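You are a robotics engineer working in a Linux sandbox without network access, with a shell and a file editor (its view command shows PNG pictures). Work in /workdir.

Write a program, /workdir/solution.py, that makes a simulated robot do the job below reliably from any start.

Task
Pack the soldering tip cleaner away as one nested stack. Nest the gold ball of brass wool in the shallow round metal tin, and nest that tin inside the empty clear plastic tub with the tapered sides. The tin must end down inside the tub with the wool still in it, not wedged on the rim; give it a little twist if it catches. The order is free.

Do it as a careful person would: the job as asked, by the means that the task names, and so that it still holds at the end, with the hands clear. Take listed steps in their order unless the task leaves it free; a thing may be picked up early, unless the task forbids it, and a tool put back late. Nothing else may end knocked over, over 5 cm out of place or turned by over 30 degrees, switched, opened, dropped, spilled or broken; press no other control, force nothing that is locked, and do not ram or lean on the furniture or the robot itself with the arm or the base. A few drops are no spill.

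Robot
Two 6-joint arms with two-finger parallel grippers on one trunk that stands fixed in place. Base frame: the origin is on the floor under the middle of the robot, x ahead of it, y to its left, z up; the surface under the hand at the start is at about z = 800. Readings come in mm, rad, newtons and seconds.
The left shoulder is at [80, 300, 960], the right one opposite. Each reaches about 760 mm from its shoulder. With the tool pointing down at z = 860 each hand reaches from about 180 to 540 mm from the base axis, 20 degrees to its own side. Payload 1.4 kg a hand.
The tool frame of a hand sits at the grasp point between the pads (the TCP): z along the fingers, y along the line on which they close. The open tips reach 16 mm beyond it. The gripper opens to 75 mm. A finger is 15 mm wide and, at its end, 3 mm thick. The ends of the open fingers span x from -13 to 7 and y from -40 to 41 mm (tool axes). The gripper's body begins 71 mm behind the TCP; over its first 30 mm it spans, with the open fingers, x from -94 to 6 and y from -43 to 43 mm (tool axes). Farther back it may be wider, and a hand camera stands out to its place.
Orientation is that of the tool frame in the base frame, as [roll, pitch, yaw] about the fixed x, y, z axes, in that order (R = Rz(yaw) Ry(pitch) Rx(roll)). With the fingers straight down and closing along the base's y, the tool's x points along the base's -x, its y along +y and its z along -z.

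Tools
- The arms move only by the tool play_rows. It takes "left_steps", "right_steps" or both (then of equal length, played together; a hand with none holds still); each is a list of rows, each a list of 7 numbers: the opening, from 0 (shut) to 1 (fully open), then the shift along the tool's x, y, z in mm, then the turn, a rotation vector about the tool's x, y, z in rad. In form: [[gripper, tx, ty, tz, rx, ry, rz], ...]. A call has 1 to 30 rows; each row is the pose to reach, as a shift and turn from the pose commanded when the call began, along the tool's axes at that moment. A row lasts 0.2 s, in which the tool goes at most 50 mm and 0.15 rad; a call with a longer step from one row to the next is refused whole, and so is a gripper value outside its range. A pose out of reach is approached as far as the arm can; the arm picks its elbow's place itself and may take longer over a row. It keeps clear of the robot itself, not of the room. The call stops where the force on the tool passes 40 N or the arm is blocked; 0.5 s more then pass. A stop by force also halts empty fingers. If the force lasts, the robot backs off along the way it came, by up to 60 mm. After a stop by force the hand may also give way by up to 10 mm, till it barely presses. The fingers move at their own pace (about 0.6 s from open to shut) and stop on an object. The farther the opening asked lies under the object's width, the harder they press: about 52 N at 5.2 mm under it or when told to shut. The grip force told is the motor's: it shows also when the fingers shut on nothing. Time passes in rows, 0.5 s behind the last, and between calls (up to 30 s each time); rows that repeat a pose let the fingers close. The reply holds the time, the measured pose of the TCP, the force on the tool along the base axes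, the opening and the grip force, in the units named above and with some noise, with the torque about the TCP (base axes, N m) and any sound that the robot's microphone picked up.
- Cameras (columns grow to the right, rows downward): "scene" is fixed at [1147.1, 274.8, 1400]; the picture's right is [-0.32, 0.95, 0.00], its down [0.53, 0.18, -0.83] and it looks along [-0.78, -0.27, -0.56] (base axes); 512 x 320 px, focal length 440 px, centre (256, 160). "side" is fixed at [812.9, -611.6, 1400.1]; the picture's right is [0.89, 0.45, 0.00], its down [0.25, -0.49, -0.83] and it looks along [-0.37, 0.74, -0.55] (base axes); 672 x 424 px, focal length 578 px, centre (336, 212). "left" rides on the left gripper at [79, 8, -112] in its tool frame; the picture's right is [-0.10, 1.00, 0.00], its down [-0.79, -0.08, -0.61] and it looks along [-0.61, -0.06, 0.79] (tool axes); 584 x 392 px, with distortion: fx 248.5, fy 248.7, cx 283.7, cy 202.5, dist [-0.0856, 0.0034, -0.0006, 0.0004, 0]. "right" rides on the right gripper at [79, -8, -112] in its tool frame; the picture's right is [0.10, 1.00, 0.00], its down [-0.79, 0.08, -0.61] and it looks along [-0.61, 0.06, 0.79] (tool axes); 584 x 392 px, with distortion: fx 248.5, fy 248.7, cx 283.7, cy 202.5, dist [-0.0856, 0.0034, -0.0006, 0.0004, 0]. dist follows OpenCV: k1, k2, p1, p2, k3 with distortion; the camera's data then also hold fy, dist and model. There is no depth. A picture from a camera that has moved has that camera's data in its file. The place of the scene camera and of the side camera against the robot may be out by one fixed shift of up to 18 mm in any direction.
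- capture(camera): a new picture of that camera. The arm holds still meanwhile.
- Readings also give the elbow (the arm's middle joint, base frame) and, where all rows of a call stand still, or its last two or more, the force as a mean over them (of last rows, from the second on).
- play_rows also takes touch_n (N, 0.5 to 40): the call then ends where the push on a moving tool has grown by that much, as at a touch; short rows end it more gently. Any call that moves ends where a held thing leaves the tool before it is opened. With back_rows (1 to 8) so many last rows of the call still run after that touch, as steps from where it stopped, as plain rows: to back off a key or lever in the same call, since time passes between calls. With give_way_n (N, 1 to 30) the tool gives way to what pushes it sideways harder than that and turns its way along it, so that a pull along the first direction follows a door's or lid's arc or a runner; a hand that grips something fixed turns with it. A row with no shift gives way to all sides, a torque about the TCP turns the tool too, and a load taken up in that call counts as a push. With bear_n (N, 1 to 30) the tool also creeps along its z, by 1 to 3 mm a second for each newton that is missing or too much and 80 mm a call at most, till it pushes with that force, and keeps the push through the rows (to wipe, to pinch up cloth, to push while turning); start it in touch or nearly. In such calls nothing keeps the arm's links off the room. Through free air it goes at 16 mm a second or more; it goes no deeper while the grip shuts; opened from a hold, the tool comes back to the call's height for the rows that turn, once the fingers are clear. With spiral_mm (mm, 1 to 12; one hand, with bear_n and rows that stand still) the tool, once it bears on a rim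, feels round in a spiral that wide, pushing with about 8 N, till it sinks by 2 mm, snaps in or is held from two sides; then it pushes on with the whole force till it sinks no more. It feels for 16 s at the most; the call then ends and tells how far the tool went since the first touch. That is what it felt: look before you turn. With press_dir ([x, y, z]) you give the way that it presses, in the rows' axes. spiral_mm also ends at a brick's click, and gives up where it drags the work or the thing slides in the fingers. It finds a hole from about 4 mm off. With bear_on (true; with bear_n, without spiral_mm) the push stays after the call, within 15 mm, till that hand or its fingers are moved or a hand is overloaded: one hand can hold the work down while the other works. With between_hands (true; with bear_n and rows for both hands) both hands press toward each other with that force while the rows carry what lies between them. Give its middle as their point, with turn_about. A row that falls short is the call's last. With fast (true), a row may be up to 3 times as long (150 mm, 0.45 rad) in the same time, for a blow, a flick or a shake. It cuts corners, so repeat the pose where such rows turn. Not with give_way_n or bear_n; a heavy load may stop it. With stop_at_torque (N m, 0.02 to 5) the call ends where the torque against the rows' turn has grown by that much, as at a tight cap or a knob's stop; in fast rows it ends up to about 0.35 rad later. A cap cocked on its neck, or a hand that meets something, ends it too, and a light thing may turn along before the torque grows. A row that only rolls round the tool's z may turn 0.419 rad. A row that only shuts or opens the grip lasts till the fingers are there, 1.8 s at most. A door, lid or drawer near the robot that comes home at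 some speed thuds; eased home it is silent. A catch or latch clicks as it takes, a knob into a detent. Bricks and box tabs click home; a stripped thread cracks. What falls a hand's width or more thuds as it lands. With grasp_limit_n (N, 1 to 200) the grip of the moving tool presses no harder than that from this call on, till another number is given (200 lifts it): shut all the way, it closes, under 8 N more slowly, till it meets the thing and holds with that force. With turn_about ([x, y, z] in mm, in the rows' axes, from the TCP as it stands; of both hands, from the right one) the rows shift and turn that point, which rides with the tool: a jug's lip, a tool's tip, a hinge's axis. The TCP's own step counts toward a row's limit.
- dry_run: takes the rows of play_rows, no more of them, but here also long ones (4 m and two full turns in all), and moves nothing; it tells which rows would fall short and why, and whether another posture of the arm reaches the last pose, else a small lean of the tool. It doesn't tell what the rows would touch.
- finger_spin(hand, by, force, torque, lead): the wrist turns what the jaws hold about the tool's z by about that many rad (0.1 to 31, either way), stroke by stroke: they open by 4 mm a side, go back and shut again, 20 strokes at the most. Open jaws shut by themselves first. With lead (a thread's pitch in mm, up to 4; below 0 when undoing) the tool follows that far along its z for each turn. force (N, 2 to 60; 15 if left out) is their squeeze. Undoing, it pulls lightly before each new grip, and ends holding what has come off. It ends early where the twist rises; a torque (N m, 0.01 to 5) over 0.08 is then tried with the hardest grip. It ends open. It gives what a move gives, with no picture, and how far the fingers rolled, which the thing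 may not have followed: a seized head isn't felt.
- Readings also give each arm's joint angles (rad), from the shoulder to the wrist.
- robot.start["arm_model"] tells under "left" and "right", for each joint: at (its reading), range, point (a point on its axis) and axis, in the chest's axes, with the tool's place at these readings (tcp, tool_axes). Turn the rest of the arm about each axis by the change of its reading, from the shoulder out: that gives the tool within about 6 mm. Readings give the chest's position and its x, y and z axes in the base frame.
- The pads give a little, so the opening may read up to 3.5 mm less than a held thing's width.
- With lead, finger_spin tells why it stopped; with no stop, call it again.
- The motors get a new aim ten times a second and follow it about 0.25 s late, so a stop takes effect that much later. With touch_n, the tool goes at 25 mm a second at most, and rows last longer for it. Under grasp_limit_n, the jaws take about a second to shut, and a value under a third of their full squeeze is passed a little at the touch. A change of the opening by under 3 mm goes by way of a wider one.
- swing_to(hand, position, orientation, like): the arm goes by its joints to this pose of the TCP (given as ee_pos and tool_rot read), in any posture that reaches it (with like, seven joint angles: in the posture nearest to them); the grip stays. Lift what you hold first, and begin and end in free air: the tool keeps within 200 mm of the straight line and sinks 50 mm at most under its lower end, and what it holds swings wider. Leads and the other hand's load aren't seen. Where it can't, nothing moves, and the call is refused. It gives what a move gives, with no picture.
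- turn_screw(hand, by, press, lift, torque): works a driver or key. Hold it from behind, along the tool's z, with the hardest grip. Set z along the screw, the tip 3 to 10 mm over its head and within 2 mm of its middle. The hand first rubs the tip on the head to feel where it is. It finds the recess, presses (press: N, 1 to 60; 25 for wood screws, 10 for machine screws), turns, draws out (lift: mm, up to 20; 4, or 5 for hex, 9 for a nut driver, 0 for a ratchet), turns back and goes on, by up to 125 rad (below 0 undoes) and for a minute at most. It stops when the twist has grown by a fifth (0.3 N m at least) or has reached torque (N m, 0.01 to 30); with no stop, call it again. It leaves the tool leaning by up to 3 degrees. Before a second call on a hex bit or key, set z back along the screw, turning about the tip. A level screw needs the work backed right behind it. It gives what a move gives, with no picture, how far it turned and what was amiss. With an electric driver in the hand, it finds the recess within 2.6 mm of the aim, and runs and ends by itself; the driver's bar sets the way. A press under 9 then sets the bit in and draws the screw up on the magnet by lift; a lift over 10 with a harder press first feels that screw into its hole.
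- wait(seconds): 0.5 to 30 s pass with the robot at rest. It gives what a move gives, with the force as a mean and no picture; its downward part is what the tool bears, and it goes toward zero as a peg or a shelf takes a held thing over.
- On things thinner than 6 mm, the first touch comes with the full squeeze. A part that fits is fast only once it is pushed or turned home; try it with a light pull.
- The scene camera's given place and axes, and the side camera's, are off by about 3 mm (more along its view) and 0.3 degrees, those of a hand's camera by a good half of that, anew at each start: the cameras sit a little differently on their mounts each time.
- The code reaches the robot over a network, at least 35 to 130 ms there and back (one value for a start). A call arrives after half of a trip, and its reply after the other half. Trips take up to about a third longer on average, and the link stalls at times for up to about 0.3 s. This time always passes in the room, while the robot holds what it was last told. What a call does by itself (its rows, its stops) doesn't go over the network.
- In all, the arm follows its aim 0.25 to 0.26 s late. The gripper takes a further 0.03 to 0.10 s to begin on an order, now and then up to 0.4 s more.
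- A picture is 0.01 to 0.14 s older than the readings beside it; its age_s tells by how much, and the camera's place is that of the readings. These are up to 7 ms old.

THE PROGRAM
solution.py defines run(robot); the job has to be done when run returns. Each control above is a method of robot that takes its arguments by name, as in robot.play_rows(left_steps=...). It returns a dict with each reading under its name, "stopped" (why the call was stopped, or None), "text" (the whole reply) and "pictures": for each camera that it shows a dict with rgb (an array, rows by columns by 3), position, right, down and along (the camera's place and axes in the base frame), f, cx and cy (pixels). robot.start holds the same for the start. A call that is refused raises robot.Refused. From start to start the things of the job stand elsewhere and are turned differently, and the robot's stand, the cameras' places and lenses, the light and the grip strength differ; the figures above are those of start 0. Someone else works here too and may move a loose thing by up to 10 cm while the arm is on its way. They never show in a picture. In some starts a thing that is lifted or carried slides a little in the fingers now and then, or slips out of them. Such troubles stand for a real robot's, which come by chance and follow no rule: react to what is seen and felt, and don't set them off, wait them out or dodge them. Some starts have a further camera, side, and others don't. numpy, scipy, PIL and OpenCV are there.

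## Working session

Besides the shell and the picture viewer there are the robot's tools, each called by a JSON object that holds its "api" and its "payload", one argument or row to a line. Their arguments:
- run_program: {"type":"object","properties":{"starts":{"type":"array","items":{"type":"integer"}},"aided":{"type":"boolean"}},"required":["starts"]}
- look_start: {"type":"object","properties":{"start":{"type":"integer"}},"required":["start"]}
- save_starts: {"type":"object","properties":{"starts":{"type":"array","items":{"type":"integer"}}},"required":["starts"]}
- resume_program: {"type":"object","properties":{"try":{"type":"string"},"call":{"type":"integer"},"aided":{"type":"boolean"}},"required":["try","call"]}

Start 0 reads:
time: 0.0
left_ee_pos: [397.9, 299.6, 884.9]
left_tool_rot: [3.135, 0.004, 3.131]
left_force: [-0.7, -0.6, 0.3]
left_torque: [0.02, -0.01, 0.04]
left_gripper_width: 75.0
left_grasp_force: 0.1
left_joint angles: [0.005, 0.466, 0.0, 1.627, 1.045, 1.578, -0.005]
left_elbow: [198.9, 299.0, 1196.0]
right_ee_pos: [399.1, -302.9, 884.3]
right_tool_rot: [-3.133, 0.009, -3.14]
right_force: [0.0, 0.6, 0.1]
right_torque: [0.02, 0.0, -0.01]
right_gripper_width: 75.0
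right_grasp_force: 0.0
right_joint angles: [-0.003, 0.468, 0.0, 1.628, 1.038, 1.58, -0.005]
right_elbow: [199.1, -300.0, 1196.0]
chest position: [0.0, 0.0, 960.0]
chest axes: [[1.0, 0.0, 0.0], [0.0, 1.0, 0.0], [0.0, 0.0, 1.0]]
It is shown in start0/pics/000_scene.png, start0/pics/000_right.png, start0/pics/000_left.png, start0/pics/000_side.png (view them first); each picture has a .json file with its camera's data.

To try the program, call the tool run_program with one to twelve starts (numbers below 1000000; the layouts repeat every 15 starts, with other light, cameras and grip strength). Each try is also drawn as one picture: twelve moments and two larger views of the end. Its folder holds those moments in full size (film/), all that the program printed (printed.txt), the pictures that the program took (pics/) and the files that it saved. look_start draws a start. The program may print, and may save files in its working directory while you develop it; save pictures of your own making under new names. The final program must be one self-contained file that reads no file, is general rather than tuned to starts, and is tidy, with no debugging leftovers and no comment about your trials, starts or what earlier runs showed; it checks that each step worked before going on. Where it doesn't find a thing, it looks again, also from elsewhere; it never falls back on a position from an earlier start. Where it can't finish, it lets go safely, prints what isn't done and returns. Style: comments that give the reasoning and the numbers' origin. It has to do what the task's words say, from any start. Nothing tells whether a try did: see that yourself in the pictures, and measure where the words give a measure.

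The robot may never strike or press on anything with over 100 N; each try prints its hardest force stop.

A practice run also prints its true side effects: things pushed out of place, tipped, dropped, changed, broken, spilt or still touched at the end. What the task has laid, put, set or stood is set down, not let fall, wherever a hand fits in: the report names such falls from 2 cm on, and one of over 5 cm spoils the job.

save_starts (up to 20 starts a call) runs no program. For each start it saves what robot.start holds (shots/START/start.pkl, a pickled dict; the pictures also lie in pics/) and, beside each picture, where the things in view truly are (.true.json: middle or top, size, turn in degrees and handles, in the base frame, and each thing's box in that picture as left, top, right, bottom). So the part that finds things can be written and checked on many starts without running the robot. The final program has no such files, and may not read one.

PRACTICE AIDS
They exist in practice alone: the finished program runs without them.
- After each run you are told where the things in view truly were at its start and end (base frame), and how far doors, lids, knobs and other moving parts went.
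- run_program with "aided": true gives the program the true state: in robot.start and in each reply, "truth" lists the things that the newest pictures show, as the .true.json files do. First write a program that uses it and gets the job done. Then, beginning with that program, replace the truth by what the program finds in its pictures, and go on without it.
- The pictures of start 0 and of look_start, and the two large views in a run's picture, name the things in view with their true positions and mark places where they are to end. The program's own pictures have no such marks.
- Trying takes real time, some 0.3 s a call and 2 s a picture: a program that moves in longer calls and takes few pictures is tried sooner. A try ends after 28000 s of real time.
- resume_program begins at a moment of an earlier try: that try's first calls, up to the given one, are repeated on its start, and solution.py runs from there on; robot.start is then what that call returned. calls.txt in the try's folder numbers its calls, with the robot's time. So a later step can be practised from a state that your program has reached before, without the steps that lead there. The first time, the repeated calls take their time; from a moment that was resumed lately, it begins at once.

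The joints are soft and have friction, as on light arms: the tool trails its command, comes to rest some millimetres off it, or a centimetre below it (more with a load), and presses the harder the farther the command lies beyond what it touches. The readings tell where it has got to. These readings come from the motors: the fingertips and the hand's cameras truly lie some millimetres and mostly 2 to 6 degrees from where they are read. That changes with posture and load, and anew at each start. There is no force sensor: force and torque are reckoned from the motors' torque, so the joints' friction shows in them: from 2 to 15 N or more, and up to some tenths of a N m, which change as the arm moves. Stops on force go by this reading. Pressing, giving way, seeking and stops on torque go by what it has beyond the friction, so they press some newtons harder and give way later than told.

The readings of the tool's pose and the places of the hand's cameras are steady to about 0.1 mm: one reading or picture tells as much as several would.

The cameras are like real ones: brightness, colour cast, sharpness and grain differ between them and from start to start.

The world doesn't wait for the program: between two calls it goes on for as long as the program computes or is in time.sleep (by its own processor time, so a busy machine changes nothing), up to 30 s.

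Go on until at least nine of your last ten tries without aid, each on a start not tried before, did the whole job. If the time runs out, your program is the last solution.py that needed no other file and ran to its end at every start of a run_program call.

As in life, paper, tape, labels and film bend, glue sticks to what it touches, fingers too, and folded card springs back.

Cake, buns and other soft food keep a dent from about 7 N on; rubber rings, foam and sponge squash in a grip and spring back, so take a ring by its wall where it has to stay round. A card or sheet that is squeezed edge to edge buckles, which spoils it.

```bash
cd /workdir; ls -laR . | head -50; cat start0/pics/*.json; nproc; free -g
```

```text
.:
total 16
drwxr-xr-x  4 agent agent 4096 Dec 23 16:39 .
drwxr-xr-x 22 root  root  4096 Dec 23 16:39 ..
drwxr-xr-x  2 agent agent 4096 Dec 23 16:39 pics
drwxr-xr-x  3 agent agent 4096 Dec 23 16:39 start0

./pics:
total 8
drwxr-xr-x 2 agent agent 4096 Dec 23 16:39 .
drwxr-xr-x 4 agent agent 4096 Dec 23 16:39 ..

./start0:
total 12
drwxr-xr-x 3 agent agent 4096 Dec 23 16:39 .
drwxr-xr-x 4 agent agent 4096 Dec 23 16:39 ..
drwxr-xr-x 2 agent agent 4096 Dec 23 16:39 pics

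./start0/pics:
total 1456
drwxr-xr-x 2 agent agent   4096 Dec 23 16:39 .
drwxr-xr-x 3 agent agent   4096 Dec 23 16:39 ..
-rw-r--r-- 1 agent agent    274 Jan  1  1970 000_left.json
-rw-r--r-- 1 agent agent 345464 Jan  1  1970 000_left.png
-rw-r--r-- 1 agent agent    272 Jan  1  1970 000_right.json
-rw-r--r-- 1 agent agent 340392 Jan  1  1970 000_right.png
-rw-r--r-- 1 agent agent    196 Jan  1  1970 000_scene.json
-rw-r--r-- 1 agent agent 282322 Jan  1  1970 000_scene.png
-rw-r--r-- 1 agent agent    196 Jan  1  1970 000_side.json
-rw-r--r-- 1 agent agent 491260 Jan  1  1970 000_side.png
{"position": [318.7, 307.1, 997.3], "right": [0.1078, 0.9942, 0.007], "down": [0.7843, -0.0894, 0.6139], "along": [0.6109, -0.0608, -0.7894], "f": 248.5, "cx": 283.7, "cy": 202.5, "fy": 248.7, "dist": [-0.0856, 0.0034, -0.0006, 0.0004, 0], "model": "radial", "age_s": 0.025}{"position": [319.6, -309.6, 995.4], "right": [-0.098, 0.9951, -0.0084], "down": [0.7817, 0.0822, 0.6182], "along": [0.6159, 0.054, -0.786], "f": 248.5, "cx": 283.7, "cy": 202.5, "fy": 248.7, "dist": [-0.0856, 0.0034, -0.0006, 0.0004, 0], "model": "radial", "age_s": 0.04}{"position": [1147.1, 274.8, 1400.0], "right": [-0.3236, 0.9462, 0.0], "down": [0.5301, 0.1813, -0.8284], "along": [-0.7838, -0.268, -0.5602], "f": 439.6, "cx": 256.0, "cy": 160.0, "age_s": 0.022}{"position": [812.9, -611.6, 1400.1], "right": [0.8935, 0.4491, 0.0], "down": [0.2488, -0.4949, -0.8326], "along": [-0.3739, 0.7439, -0.5539], "f": 577.6, "cx": 336.0, "cy": 212.0, "age_s": 0.027}2
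               total        used        free      shared  buff/cache   available
Mem:               3           0           3           0           0           3
Swap:              0           0           0
```

View /workdir/start0/pics/000_scene.png

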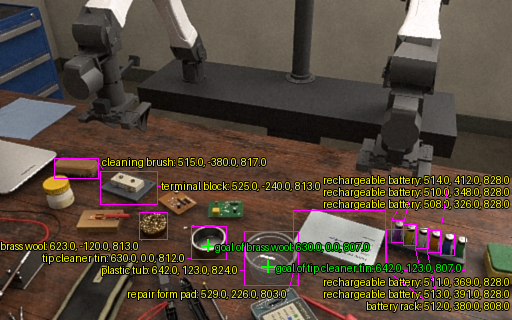

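View /workdir/start0/pics/000_side.png

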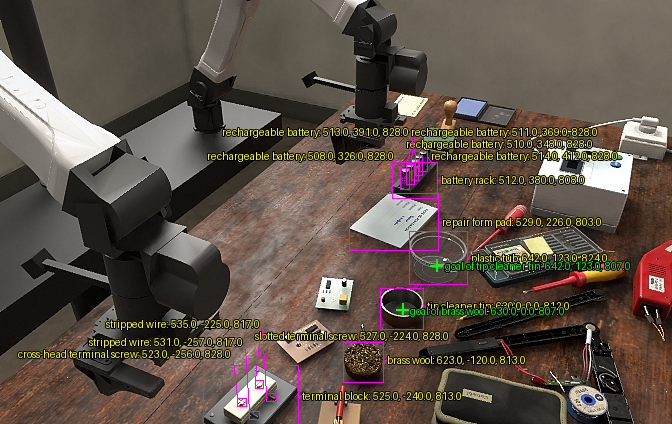

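View /workdir/start0/pics/000_left.png

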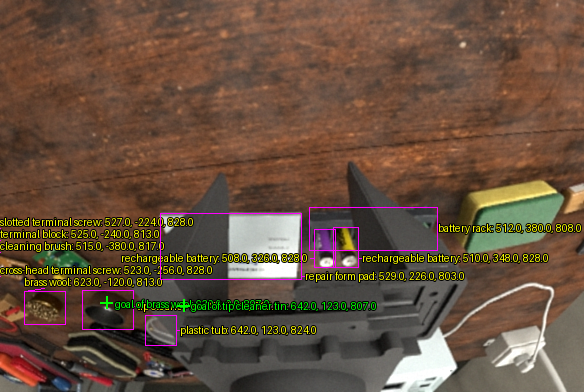

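View /workdir/start0/pics/000_right.png

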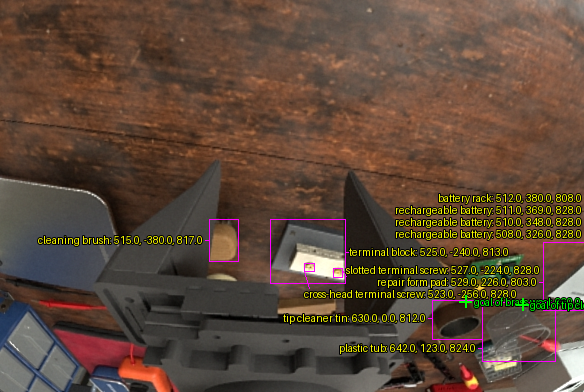

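{"api": "save_starts", "payload": {
  "starts": [0,1,2,3,4,5,6,7,8,9,10,11,12,13,14,15,16,17,18,19]
}}

```text
shots/0: start.pkl, pics/000_scene.true.json, pics/000_right.true.json, pics/000_left.true.json, pics/000_side.true.json
shots/1: start.pkl, pics/000_scene.true.json, pics/000_right.true.json, pics/000_left.true.json, pics/000_side.true.json
shots/2: start.pkl, pics/000_scene.true.json, pics/000_right.true.json, pics/000_left.true.json, pics/000_side.true.json
shots/3: start.pkl, pics/000_scene.true.json, pics/000_right.true.json, pics/000_left.true.json, pics/000_side.true.json
shots/4: start.pkl, pics/000_scene.true.json, pics/000_right.true.json, pics/000_left.true.json, pics/000_side.true.json
shots/5: start.pkl, pics/000_scene.true.json, pics/000_right.true.json, pics/000_left.true.json, pics/000_side.true.json
shots/6: start.pkl, pics/000_scene.true.json, pics/000_right.true.json, pics/000_left.true.json, pics/000_side.true.json
shots/7: start.pkl, pics/000_scene.true.json, pics/000_right.true.json, pics/000_left.true.json, pics/000_side.true.json
shots/8: start.pkl, pics/000_scene.true.json, pics/000_right.true.json, pics/000_left.true.json, pics/000_side.true.json
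shots/9: start.pkl, pics/000_scene.true.json, pics/000_right.true.json, pics/000_left.true.json, pics/000_side.true.json
shots/10: start.pkl, pics/000_scene.true.json, pics/000_right.true.json, pics/000_left.true.json, pics/000_side.true.json
shots/11: start.pkl, pics/000_scene.true.json, pics/000_right.true.json, pics/000_left.true.json, pics/000_side.true.json
shots/12: start.pkl, pics/000_scene.true.json, pics/000_right.true.json, pics/000_left.true.json, pics/000_side.true.json
shots/13: start.pkl, pics/000_scene.true.json, pics/000_right.true.json, pics/000_left.true.json, pics/000_side.true.json
shots/14: start.pkl, pics/000_scene.true.json, pics/000_right.true.json, pics/000_left.true.json, pics/000_side.true.json
shots/15: start.pkl, pics/000_scene.true.json, pics/000_right.true.json, pics/000_left.true.json, pics/000_side.true.json
shots/16: start.pkl, pics/000_scene.true.json, pics/000_right.true.json, pics/000_left.true.json, pics/000_side.true.json
shots/17: start.pkl, pics/000_scene.true.json, pics/000_right.true.json, pics/000_left.true.json, pics/000_side.true.json
shots/18: start.pkl, pics/000_scene.true.json, pics/000_right.true.json, pics/000_left.true.json, pics/000_side.true.json
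shots/19: start.pkl, pics/000_scene.true.json, pics/000_right.true.json, pics/000_left.true.json, pics/000_side.true.json
```

```bash
cd /workdir; ls shots/0 shots/0/pics; cat shots/0/pics/000_scene.true.json; python3 -c "
import pickle
s=pickle.load(open('shots/0/start.pkl','rb'))
for k,v in s.items():
    if k=='pictures':
        for c,p in v.items(): print(c,{a:(b if a!='rgb' else b.shape) for a,b in p.items()})
    else: print(k,':',v)
"; python3 -V; pip list 2>/dev/null
```

```text
shots/0:
pics
start.pkl

shots/0/pics:
000_left.json
000_left.png
000_left.true.json
000_right.json
000_right.png
000_right.true.json
000_scene.json
000_scene.png
000_scene.true.json
000_side.json
000_side.png
000_side.true.json
{"time_s": 0.0, "things": [{"name": "brass wool", "centre": [623.0, -120.0, 813.0], "size": [52.0, 52.0, 26.0], "yaw": -136.0, "tilt": 0, "foot_top_z": [800.0, 826.0], "box": [139, 212, 167, 239]}, {"name": "tip cleaner tin", "centre": [630.0, 0.0, 812.0], "size": [60.0, 60.0, 25.0], "yaw": -90.0, "tilt": 0, "foot_top_z": [800.0, 825.0], "box": [191, 226, 226, 259]}, {"name": "plastic tub", "centre": [642.0, 123.0, 824.0], "size": [86.0, 86.0, 47.0], "yaw": -137.0, "tilt": 0, "foot_top_z": [800.0, 847.0], "box": [244, 231, 298, 285]}, {"name": "rechargeable battery", "centre": [508.0, 326.0, 828.0], "size": [14.0, 14.0, 50.0], "yaw": -15.0, "tilt": 0, "foot_top_z": [803.0, 853.0], "box": [391, 220, 403, 242]}, {"name": "rechargeable battery", "centre": [510.0, 348.0, 828.0], "size": [14.0, 14.0, 50.0], "yaw": -38.0, "tilt": 0, "foot_top_z": [803.0, 853.0], "box": [403, 224, 416, 245]}, {"name": "cross-head terminal screw", "centre": [523.0, -256.0, 828.0], "moves": "turns", "axis": [0.0, 0.0, -1.0], "pivot": [523.0, -256.0, 830.0], "now": 0.0, "shut_open": [0.0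, 340.0]}, {"name": "rechargeable battery", "centre": [511.0, 369.0, 828.0], "size": [14.0, 14.0, 50.0], "yaw": -61.0, "tilt": 0, "foot_top_z": [803.0, 853.0], "box": [415, 227, 428, 248]}, {"name": "cleaning brush", "centre": [515.0, -380.0, 817.0], "size": [95.0, 36.0, 34.0], "yaw": -78.0, "tilt": 0, "foot_top_z": [800.0, 834.0], "box": [54, 158, 98, 178]}, {"name": "stripped wire", "centre": [531.0, -257.0, 817.0], "size": [34.0, 4.0, 4.0], "yaw": -7.0, "tilt": 0, "foot_top_z": [815.0, 819.0]}, {"name": "rechargeable battery", "centre": [513.0, 391.0, 828.0], "size": [14.0, 14.0, 50.0], "yaw": -84.0, "tilt": 0, "foot_top_z": [803.0, 853.0], "box": [427, 230, 441, 252]}, {"name": "terminal block", "centre": [525.0, -240.0, 813.0], "size": [100.0, 70.0, 26.0], "yaw": -97.0, "tilt": 0, "foot_top_z": [800.0, 826.0], "box": [100, 171, 157, 204]}, {"name": "battery rack", "centre": [512.0, 380.0, 808.0], "size": [132.0, 40.0, 16.0], "yaw": -94.0, "tilt": 0, "foot_top_z": [800.0, 816.0], "box": [386, 229, 465, 270]}, {"name": "slotted terminal screw", "centre": [527.0, -224.0, 828.0], "moves": "turns", "axis": [0.0, 0.0, -1.0], "pivot": [527.0, -224.0, 830.0], "now": 0.0, "shut_open": [0.0, 340.0]}, {"name": "repair form pad", "centre": [529.0, 226.0, 803.0], "size": [148.0, 105.0, 6.0], "yaw": -97.0, "tilt": 0, "foot_top_z": [800.0, 806.0], "box": [293, 210, 385, 271]}, {"name": "rechargeable battery", "centre": [514.0, 412.0, 828.0], "size": [14.0, 14.0, 50.0], "yaw": -107.0, "tilt": 0, "foot_top_z": [803.0, 853.0], "box": [440, 233, 454, 255]}, {"name": "stripped wire", "centre": [535.0, -225.0, 817.0], "size": [34.0, 4.0, 4.0], "yaw": -7.0, "tilt": 0, "foot_top_z": [815.0, 819.0]}]}stopped : None
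text : time: 0.0
left_ee_pos: [397.9, 299.6, 884.9]
left_tool_rot: [3.135, 0.004, 3.131]
left_force: [-0.7, -0.6, 0.3]
left_torque: [0.02, -0.01, 0.04]
left_gripper_width: 75.0
left_grasp_force: 0.1
left_joint angles: [0.005, 0.466, 0.0, 1.627, 1.045, 1.578, -0.005]
left_elbow: [198.9, 299.0, 1196.0]
right_ee_pos: [399.1, -302.9, 884.3]
right_tool_rot: [-3.133, 0.009, -3.14]
right_force: [0.0, 0.6, 0.1]
right_torque: [0.02, 0.0, -0.01]
right_gripper_width: 75.0
right_grasp_force: 0.0
right_joint angles: [-0.003, 0.468, 0.0, 1.628, 1.038, 1.58, -0.005]
right_elbow: [199.1, -300.0, 1196.0]
chest position: [0.0, 0.0, 960.0]
chest axes: [[1.0, 0.0, 0.0], [0.0, 1.0, 0.0], [0.0, 0.0, 1.0]]
time : 0.0
left_ee_pos : [397.9, 299.6, 884.9]
left_tool_rot : [3.135, 0.004, 3.131]
left_force : [-0.7, -0.6, 0.3]
left_torque : [0.02, -0.01, 0.04]
left_gripper_width : 75.0
left_grasp_force : 0.1
left_joint angles : [0.005, 0.466, 0.0, 1.627, 1.045, 1.578, -0.005]
left_elbow : [198.9, 299.0, 1196.0]
right_ee_pos : [399.1, -302.9, 884.3]
right_tool_rot : [-3.133, 0.009, -3.14]
right_force : [0.0, 0.6, 0.1]
right_torque : [0.02, 0.0, -0.01]
right_gripper_width : 75.0
right_grasp_force : 0.0
right_joint angles : [-0.003, 0.468, 0.0, 1.628, 1.038, 1.58, -0.005]
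right_elbow : [199.1, -300.0, 1196.0]
chest position : [0.0, 0.0, 960.0]
chest axes : [[1.0, 0.0, 0.0], [0.0, 1.0, 0.0], [0.0, 0.0, 1.0]]
scene {'position': array([1147.1,  274.8, 1400. ]), 'right': array([-0.3236,  0.9462,  0.    ]), 'down': array([ 0.5301,  0.1813, -0.8284]), 'along': array([-0.7838, -0.268 , -0.5602]), 'f': 439.6, 'cx': 256.0, 'cy': 160.0, 'age_s': 0.022, 'rgb': (320, 512, 3)}
right {'position': array([ 319.6, -309.6,  995.4]), 'right': array([-0.098 ,  0.9951, -0.0084]), 'down': array([0.7817, 0.0822, 0.6182]), 'along': array([ 0.6159,  0.054 , -0.786 ]), 'f': 248.5, 'cx': 283.7, 'cy': 202.5, 'fy': 248.7, 'dist': array([-0.0856,  0.0034, -0.0006,  0.0004,  0.    ]), 'model': 'radial', 'age_s': 0.04, 'rgb': (392, 584, 3)}
left {'position': array([318.7, 307.1, 997.3]), 'right': array([0.1078, 0.9942, 0.007 ]), 'down': array([ 0.7843, -0.0894,  0.6139]), 'along': array([ 0.6109, -0.0608, -0.7894]), 'f': 248.5, 'cx': 283.7, 'cy': 202.5, 'fy': 248.7, 'dist': array([-0.0856,  0.0034, -0.0006,  0.0004,  0.    ]), 'model': 'radial', 'age_s': 0.025, 'rgb': (392, 584, 3)}
side {'position': array([ 812.9, -611.6, 1400.1]), 'right': array([0.8935, 0.4491, 0.    ]), 'down': array([ 0.2488, -0.4949, -0.8326]), 'along': array([-0.3739,  0.7439, -0.5539]), 'f': 577.6, 'cx': 336.0, 'cy': 212.0, 'age_s': 0.027, 'rgb': (424, 672, 3)}
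arm_model : {'left': {'at': [0.00471, 0.4667, 0.0, 1.62717, 1.04458, 1.57708, -0.00541], 'range': [[-2.58309, 3.01942], [-1.53589, 2.05949], [0.0, 0.0], [0.03491, 3.05433], [-1.53589, 1.53589], [0.03491, 3.10669], [-2.05949, 2.05949]], 'point': [[60.0, 300.0, -40.9], [80.0, 299.9, 0.0], [80.0, 299.9, 0.0], [198.8, 299.3, 235.8], [441.0, 298.2, 165.4], [480.7, 298.0, 91.5], [441.3, 298.4, 56.1]], 'axis': [[0.0, 0.0, -1.0], [0.0047, 1.0, 0.0], [0.0, 0.0, 0.0], [0.0047, 1.0, 0.0], [0.0047, 1.0, 0.0], [1.0, -0.0047, 0.0032], [-0.0032, -0.0063, 1.0]], 'slides': [False, False, False, False, False, False, False], 'tcp': [397.8, 299.7, -75.1], 'tool_axes': [[-0.9999, 0.0101, -0.0031], [0.0101, 0.9999, 0.0063], [0.0032, 0.0063, -1.0]]}, 'right': {'at': [-0.00367, 0.46705, 0.0, 1.62804, 1.03795, 1.579, -0.00471], 'range': [[-2.58309, 3.01942], [-1.53589, 2.05949], [0.0, 0.0], [0.03491, 3.05433], [-1.53589, 1.53589], [0.03491, 3.10669], [-2.05949, 2.05949]], 'point': [[60.0, -300.0, -40.9], [80.0, -300.0, 0.0], [80.0, -300.0, 0.0], [198.9, -300.5, 235.7], [441.0, -301.4, 165.1], [481.1, -301.5, 91.4], [441.9, -301.7, 55.8]], 'axis': [[0.0, 0.0, 1.0], [0.0036, 1.0, 0.0], [0.0, 0.0, 0.0], [0.0036, 1.0, 0.0], [0.0036, 1.0, 0.0], [-1.0, 0.0036, -0.0087], [0.0087, -0.0082, -0.9999]], 'slides': [False, False, False, False, False, False, False], 'tcp': [399.1, -302.8, -75.6], 'tool_axes': [[-1.0, -0.001, -0.0087], [-0.001, 1.0, -0.0082], [0.0087, -0.0082, -0.9999]]}}
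Python 3.13.15
```

```bash
cd /workdir; python3 -c "
import pickle,json,glob
import numpy as np, cv2, scipy
print(np.__version__, cv2.__version__, scipy.__version__)
for i in range(20):
    s=pickle.load(open(f'shots/{i}/start.pkl','rb'))
    th={}
    for f in glob.glob(f'shots/{i}/pics/*.true.json'):
        for t in json.load(open(f))['things']:
            th.setdefault(t['name'],t)
    print(i, list(s['pictures']), s['left_ee_pos'], s['right_ee_pos'], s['pictures']['scene']['position'], s['pictures']['scene']['rgb'].shape, s['pictures']['scene']['f'], s['pictures'].get('side',{}).get('position'))
    for n in ['brass wool','tip cleaner tin','plastic tub']:
        t=th.get(n); print('    ',n,t and (t['centre'],t['size'],t['foot_top_z'],t['yaw']))
    print('    ',[n for n in th if n not in ['brass wool','tip cleaner tin','plastic tub']])
"; python3 -c "import sklearn" ; python3 -c "import torch"; which gcc g++ cc
```

```text
2.3.5 4.12.0 1.16.1
0 ['scene', 'right', 'left', 'side'] [397.9, 299.6, 884.9] [399.1, -302.9, 884.3] [1147.1  274.8 1400. ] (320, 512, 3) 439.6 [ 812.9 -611.6 1400.1]
     brass wool ([623.0, -120.0, 813.0], [52.0, 52.0, 26.0], [800.0, 826.0], -136.0)
     tip cleaner tin ([630.0, 0.0, 812.0], [60.0, 60.0, 25.0], [800.0, 825.0], -90.0)
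     plastic tub ([642.0, 123.0, 824.0], [86.0, 86.0, 47.0], [800.0, 847.0], -137.0)
     ['rechargeable battery', 'cross-head terminal screw', 'cleaning brush', 'stripped wire', 'terminal block', 'battery rack', 'slotted terminal screw', 'repair form pad']
1 ['scene', 'right', 'left', 'side'] [394.6, 301.0, 888.6] [396.1, -301.1, 884.0] [1190.9  -58.4 1412.4] (320, 512, 3) 439.6 [ 824.1  560.2 1455.1]
     brass wool ([650.0, -60.0, 813.0], [52.0, 52.0, 26.0], [800.0, 826.0], -90.0)
     tip cleaner tin ([612.0, 38.0, 812.0], [60.0, 60.0, 25.0], [800.0, 825.0], 103.0)
     plastic tub ([642.0, 173.0, 824.0], [86.0, 86.0, 47.0], [800.0, 847.0], -137.0)
     ['cleaning brush', 'rechargeable battery', 'repair form pad', 'terminal block', 'slotted terminal screw', 'battery rack', 'lid', 'flux jar']
2 ['scene', 'right', 'left', 'side'] [397.0, 299.1, 885.8] [397.9, -302.2, 884.6] [ 852.   465.1 1548. ] (320, 512, 3) 439.6 [ 672.6 -597.7 1491.3]
     brass wool ([687.0, -185.0, 813.0], [52.0, 52.0, 26.0], [800.0, 826.0], 178.0)
     tip cleaner tin ([630.0, -50.0, 812.0], [60.0, 60.0, 25.0], [800.0, 825.0], -90.0)
     plastic tub ([642.0, 73.0, 824.0], [86.0, 86.0, 47.0], [800.0, 847.0], -137.0)
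     ['rechargeable battery', 'cross-head terminal screw', 'battery rack', 'slotted terminal screw', 'terminal block', 'cleaning brush', 'repair form pad', 'radio board']
3 ['scene', 'right', 'left', 'side'] [396.6, 302.7, 885.4] [397.1, -302.4, 884.7] [ 180.5 -333.6 1609.3] (320, 512, 3) 439.6 [ 950.2 -180.9 1608.5]
     brass wool ([626.0, 77.0, 813.0], [52.0, 52.0, 26.0], [800.0, 826.0], -163.0)
     tip cleaner tin ([620.0, -50.0, 812.0], [60.0, 60.0, 25.0], [800.0, 825.0], 90.0)
     plastic tub ([608.0, -173.0, 824.0], [86.0, 86.0, 47.0], [800.0, 847.0], 43.0)
     ['orange-ringed screwdriver bit', 'yellow-ringed screwdriver bit', 'green-ringed screwdriver bit', 'black-ringed screwdriver bit', 'cross-head screwdriver', 'fuse box lid', 'sticky note', 'white-ringed screwdriver bit', 'fuse box', 'bit case lid', 'bit case', 'wire offcut', 'pump plunger']
4 ['scene', 'right', 'left', 'side'] [393.5, 302.1, 891.8] [398.6, -300.9, 884.8] [1143.2 -192.7 1464.9] (320, 512, 3) 433.8 [ 594.5 -625.7 1465.7]
     brass wool ([681.0, -78.0, 813.0], [52.0, 52.0, 26.0], [800.0, 826.0], -85.0)
     tip cleaner tin ([630.0, 50.0, 812.0], [60.0, 60.0, 25.0], [800.0, 825.0], -90.0)
     plastic tub ([642.0, 173.0, 824.0], [86.0, 86.0, 47.0], [800.0, 847.0], -137.0)
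     ['cleaning brush', 'rechargeable battery', 'repair form pad', 'cross-head terminal screw', 'terminal block', 'slotted terminal screw', 'battery rack', 'lid', 'flux jar']
5 ['scene', 'right', 'left', 'side'] [394.0, 303.0, 889.3] [397.6, -300.3, 884.6] [ 274.9 -450.8 1578.3] (320, 512, 3) 304.6 [ 837.5  516.  1504.8]
     brass wool ([663.0, -47.0, 813.0], [52.0, 52.0, 26.0], [800.0, 826.0], 5.0)
     tip cleaner tin ([572.0, 135.0, 812.0], [60.0, 60.0, 25.0], [800.0, 825.0], 83.0)
     plastic tub ([692.0, 173.0, 824.0], [86.0, 86.0, 47.0], [800.0, 847.0], -137.0)
     ['cleaning brush', 'rechargeable battery', 'repair form pad', 'terminal block', 'battery rack', 'lid', 'flux jar', 'kitchen scale']
6 ['scene', 'right', 'left', 'side'] [398.7, 299.2, 885.0] [397.9, -303.1, 884.2] [ 202.2  376.8 1590.5] (320, 512, 3) 439.6 [ 827.1  595.2 1461.8]
     brass wool ([663.0, -119.0, 813.0], [52.0, 52.0, 26.0], [800.0, 826.0], 1.0)
     tip cleaner tin ([670.0, 5.0, 812.0], [60.0, 60.0, 25.0], [800.0, 825.0], 94.0)
     plastic tub ([692.0, 123.0, 824.0], [86.0, 86.0, 47.0], [800.0, 847.0], -137.0)
     ['rechargeable battery', 'cross-head terminal screw', 'cleaning brush', 'battery rack', 'terminal block', 'slotted terminal screw', 'repair form pad', 'lid', 'flux jar']
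7 ['scene', 'right', 'left', 'side'] [397.6, 301.1, 885.2] [397.7, -302.3, 884.4] [1069.3  164.4 1551.7] (320, 512, 3) 439.6 [ 284.5 -490.  1551.4]
     brass wool ([673.0, -79.0, 813.0], [52.0, 52.0, 26.0], [800.0, 826.0], -95.0)
     tip cleaner tin ([630.0, 43.0, 812.0], [60.0, 60.0, 25.0], [800.0, 825.0], -91.0)
     plastic tub ([642.0, 173.0, 824.0], [86.0, 86.0, 47.0], [800.0, 847.0], -137.0)
     ['cleaning brush', 'rechargeable battery', 'repair form pad', 'cross-head terminal screw', 'terminal block', 'battery rack', 'slotted terminal screw', 'lid', 'flux jar']
8 ['scene', 'right', 'left', 'side'] [398.2, 297.7, 885.2] [394.7, -303.0, 884.5] [1124.7  321.8 1391.6] (320, 512, 3) 439.6 [1059.4 -425.7 1391.7]
     brass wool ([623.0, -115.0, 813.0], [52.0, 52.0, 26.0], [800.0, 826.0], -57.0)
     tip cleaner tin ([617.0, 13.0, 812.0], [60.0, 60.0, 25.0], [800.0, 825.0], -81.0)
     plastic tub ([642.0, 123.0, 824.0], [86.0, 86.0, 47.0], [800.0, 847.0], -137.0)
     ['rechargeable battery', 'cross-head terminal screw', 'cleaning brush', 'battery rack', 'terminal block', 'slotted terminal screw', 'repair form pad', 'lid']
9 ['scene', 'right', 'left', 'side'] [393.9, 299.0, 887.2] [397.9, -299.4, 884.7] [1055.1 -718.9 1704. ] (320, 512, 3) 439.6 [1038.3  355.8 1484.1]
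     brass wool ([655.0, -72.0, 813.0], [52.0, 52.0, 26.0], [800.0, 826.0], -93.0)
     tip cleaner tin ([630.0, 50.0, 812.0], [60.0, 60.0, 25.0], [800.0, 825.0], -90.0)
     plastic tub ([642.0, 173.0, 824.0], [86.0, 86.0, 47.0], [800.0, 847.0], -137.0)
     ['cleaning brush', 'rechargeable battery', 'repair form pad', 'cross-head terminal screw', 'terminal block', 'slotted terminal screw', 'battery rack', 'lid', 'flux jar']
10 ['scene', 'right', 'left', 'side'] [398.2, 299.1, 885.7] [397.4, -299.9, 884.4] [ 991.1  364.2 1518.2] (320, 512, 3) 439.6 [ 260.5 -508.6 1518. ]
     brass wool ([659.0, 1.0, 813.0], [52.0, 52.0, 26.0], [800.0, 826.0], 178.0)
     tip cleaner tin ([575.0, 79.0, 812.0], [60.0, 60.0, 25.0], [800.0, 825.0], -3.0)
     plastic tub ([692.0, 123.0, 824.0], [86.0, 86.0, 47.0], [800.0, 847.0], -137.0)
     ['rechargeable battery', 'cleaning brush', 'battery rack', 'terminal block', 'repair form pad', 'lid', 'flux jar', 'radio board']
11 ['scene', 'right', 'left', 'side'] [398.7, 301.9, 885.6] [397.9, -299.3, 884.4] [ 536.5  669.2 1398. ] (320, 512, 3) 439.6 [ 970.8 -439.2 1466. ]
     brass wool ([650.0, -110.0, 813.0], [52.0, 52.0, 26.0], [800.0, 826.0], -90.0)
     tip cleaner tin ([614.0, 8.0, 812.0], [60.0, 60.0, 25.0], [800.0, 825.0], -24.0)
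     plastic tub ([642.0, 123.0, 824.0], [86.0, 86.0, 47.0], [800.0, 847.0], -137.0)
     ['rechargeable battery', 'cross-head terminal screw', 'cleaning brush', 'battery rack', 'terminal block', 'slotted terminal screw', 'repair form pad', 'lid']
12 ['scene', 'right', 'left', 'side'] [397.0, 302.3, 885.2] [397.2, -300.0, 884.4] [1182.3  -23.1 1430.3] (320, 512, 3) 439.6 [ 765.2 -622.9 1403. ]
     brass wool ([616.0, -132.0, 813.0], [52.0, 52.0, 26.0], [800.0, 826.0], -7.0)
     tip cleaner tin ([630.0, 0.0, 812.0], [60.0, 60.0, 25.0], [800.0, 825.0], -90.0)
     plastic tub ([642.0, 123.0, 824.0], [86.0, 86.0, 47.0], [800.0, 847.0], -137.0)
     ['rechargeable battery', 'cross-head terminal screw', 'cleaning brush', 'stripped wire', 'battery rack', 'terminal block', 'slotted terminal screw', 'repair form pad']
13 ['scene', 'right', 'left', 'side'] [399.2, 299.1, 885.1] [397.9, -302.7, 884.4] [ 691.   468.  1600.6] (320, 512, 3) 439.6 [ 576.  -506.7 1590.8]
     brass wool ([623.0, -126.0, 813.0], [52.0, 52.0, 26.0], [800.0, 826.0], -180.0)
     tip cleaner tin ([630.0, 0.0, 812.0], [60.0, 60.0, 25.0], [800.0, 825.0], -90.0)
     plastic tub ([642.0, 123.0, 824.0], [86.0, 86.0, 47.0], [800.0, 847.0], -137.0)
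     ['rechargeable battery', 'cross-head terminal screw', 'cleaning brush', 'battery rack', 'terminal block', 'slotted terminal screw', 'repair form pad', 'lid']
14 ['scene', 'right', 'left', 'side'] [396.5, 302.7, 885.9] [398.4, -300.8, 884.9] [ 455.6  465.  1619.2] (320, 512, 3) 439.6 [1117.2  371.2 1364.7]
     brass wool ([631.0, -62.0, 813.0], [52.0, 52.0, 26.0], [800.0, 826.0], -2.0)
     tip cleaner tin ([618.0, 49.0, 812.0], [60.0, 60.0, 25.0], [800.0, 825.0], -91.0)
     plastic tub ([642.0, 173.0, 824.0], [86.0, 86.0, 47.0], [800.0, 847.0], -137.0)
     ['cleaning brush', 'rechargeable battery', 'repair form pad', 'cross-head terminal screw', 'terminal block', 'battery rack', 'slotted terminal screw', 'lid', 'flux jar']
15 ['scene', 'right', 'left', 'side'] [398.2, 301.0, 885.4] [399.2, -300.2, 884.5] [1214.6  111.5 1368.8] (320, 512, 3) 439.6 [ 683.4  620.1 1448. ]
     brass wool ([623.0, -120.0, 813.0], [52.0, 52.0, 26.0], [800.0, 826.0], -136.0)
     tip cleaner tin ([630.0, 0.0, 812.0], [60.0, 60.0, 25.0], [800.0, 825.0], -90.0)
     plastic tub ([642.0, 123.0, 824.0], [86.0, 86.0, 47.0], [800.0, 847.0], -137.0)
     ['rechargeable battery', 'cross-head terminal screw', 'cleaning brush', 'terminal block', 'slotted terminal screw', 'battery rack', 'repair form pad', 'lid']
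16 ['scene', 'right', 'left', 'side'] [395.5, 299.4, 888.3] [396.2, -302.7, 884.5] [ 528.6 -609.3 1485.9] (320, 512, 3) 439.6 [1062.4 -224.5 1523.8]
     brass wool ([650.0, -60.0, 813.0], [52.0, 52.0, 26.0], [800.0, 826.0], -90.0)
     tip cleaner tin ([612.0, 38.0, 812.0], [60.0, 60.0, 25.0], [800.0, 825.0], 103.0)
     plastic tub ([642.0, 173.0, 824.0], [86.0, 86.0, 47.0], [800.0, 847.0], -137.0)
     ['cleaning brush', 'rechargeable battery', 'repair form pad', 'cross-head terminal screw', 'terminal block', 'slotted terminal screw', 'battery rack', 'lid', 'flux jar']
17 ['scene', 'right', 'left', 'side'] [397.2, 302.7, 885.6] [398.2, -302.3, 884.4] [1045.2  462.1 1393.1] (320, 512, 3) 439.6 [ 521.3 -676.5 1396.6]
     brass wool ([687.0, -185.0, 813.0], [52.0, 52.0, 26.0], [800.0, 826.0], 178.0)
     tip cleaner tin ([630.0, -50.0, 812.0], [60.0, 60.0, 25.0], [800.0, 825.0], -90.0)
     plastic tub ([642.0, 73.0, 824.0], [86.0, 86.0, 47.0], [800.0, 847.0], -137.0)
     ['rechargeable battery', 'cross-head terminal screw', 'battery rack', 'slotted terminal screw', 'terminal block', 'cleaning brush', 'repair form pad', 'radio board']
18 ['scene', 'right', 'left', 'side'] [396.8, 303.2, 885.4] [397.3, -299.8, 884.2] [ 462.   568.8 1518.5] (320, 512, 3) 439.6 [ 865.4 -292.3 1617.5]
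     brass wool ([626.0, 77.0, 813.0], [52.0, 52.0, 26.0], [800.0, 826.0], -163.0)
     tip cleaner tin ([620.0, -50.0, 812.0], [60.0, 60.0, 25.0], [800.0, 825.0], 90.0)
     plastic tub ([608.0, -173.0, 824.0], [86.0, 86.0, 47.0], [800.0, 847.0], 43.0)
     ['orange-ringed screwdriver bit', 'yellow-ringed screwdriver bit', 'green-ringed screwdriver bit', 'cross-head screwdriver', 'black-ringed screwdriver bit', 'fuse box lid', 'sticky note', 'bit case lid', 'white-ringed screwdriver bit', 'fuse box', 'bit case', 'wire offcut', 'pump plunger']
19 ['scene', 'right', 'left', 'side'] [391.7, 297.5, 887.2] [398.2, -303.1, 884.7] [ 757.5  402.9 1632.7] (320, 512, 3) 439.6 [ 838.7 -355.  1633.4]
     brass wool ([681.0, -78.0, 813.0], [52.0, 52.0, 26.0], [800.0, 826.0], -85.0)
     tip cleaner tin ([630.0, 50.0, 812.0], [60.0, 60.0, 25.0], [800.0, 825.0], -90.0)
     plastic tub ([642.0, 173.0, 824.0], [86.0, 86.0, 47.0], [800.0, 847.0], -137.0)
     ['cleaning brush', 'rechargeable battery', 'repair form pad', 'cross-head terminal screw', 'terminal block', 'slotted terminal screw', 'battery rack', 'lid', 'flux jar']Traceback (most recent call last):
  File "<string>", line 1, in <module>
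    import sklearn
ModuleNotFoundError: No module named 'sklearn'
Traceback (most recent call last):
  File "<string>", line 1, in <module>
    import torch
ModuleNotFoundError: No module named 'torch'
which: no gcc in (/usr/local/sbin:/usr/local/bin:/usr/sbin:/usr/bin:/sbin:/bin)
which: no g++ in (/usr/local/sbin:/usr/local/bin:/usr/sbin:/usr/bin:/sbin:/bin)
which: no cc in (/usr/local/sbin:/usr/local/bin:/usr/sbin:/usr/bin:/sbin:/bin)
```

```bash
cd /workdir; mkdir -p v; python3 -c "
import pickle,numpy as np,cv2
for k in range(3):
    ims=[]
    for i in range(6*k,6*k+6):
        s=pickle.load(open(f'shots/{i}/start.pkl','rb'))
        im=cv2.resize(s['pictures']['scene']['rgb'][:,:,::-1],(768,480),interpolation=cv2.INTER_CUBIC)
        cv2.putText(im,str(i),(5,25),0,1,(0,255,255),2)
        ims.append(im)
    cv2.imwrite(f'v/scene{k}.png',np.vstack([np.hstack(ims[j:j+2]) for j in (0,2,4)]))
"
```

```text
(no output)
```

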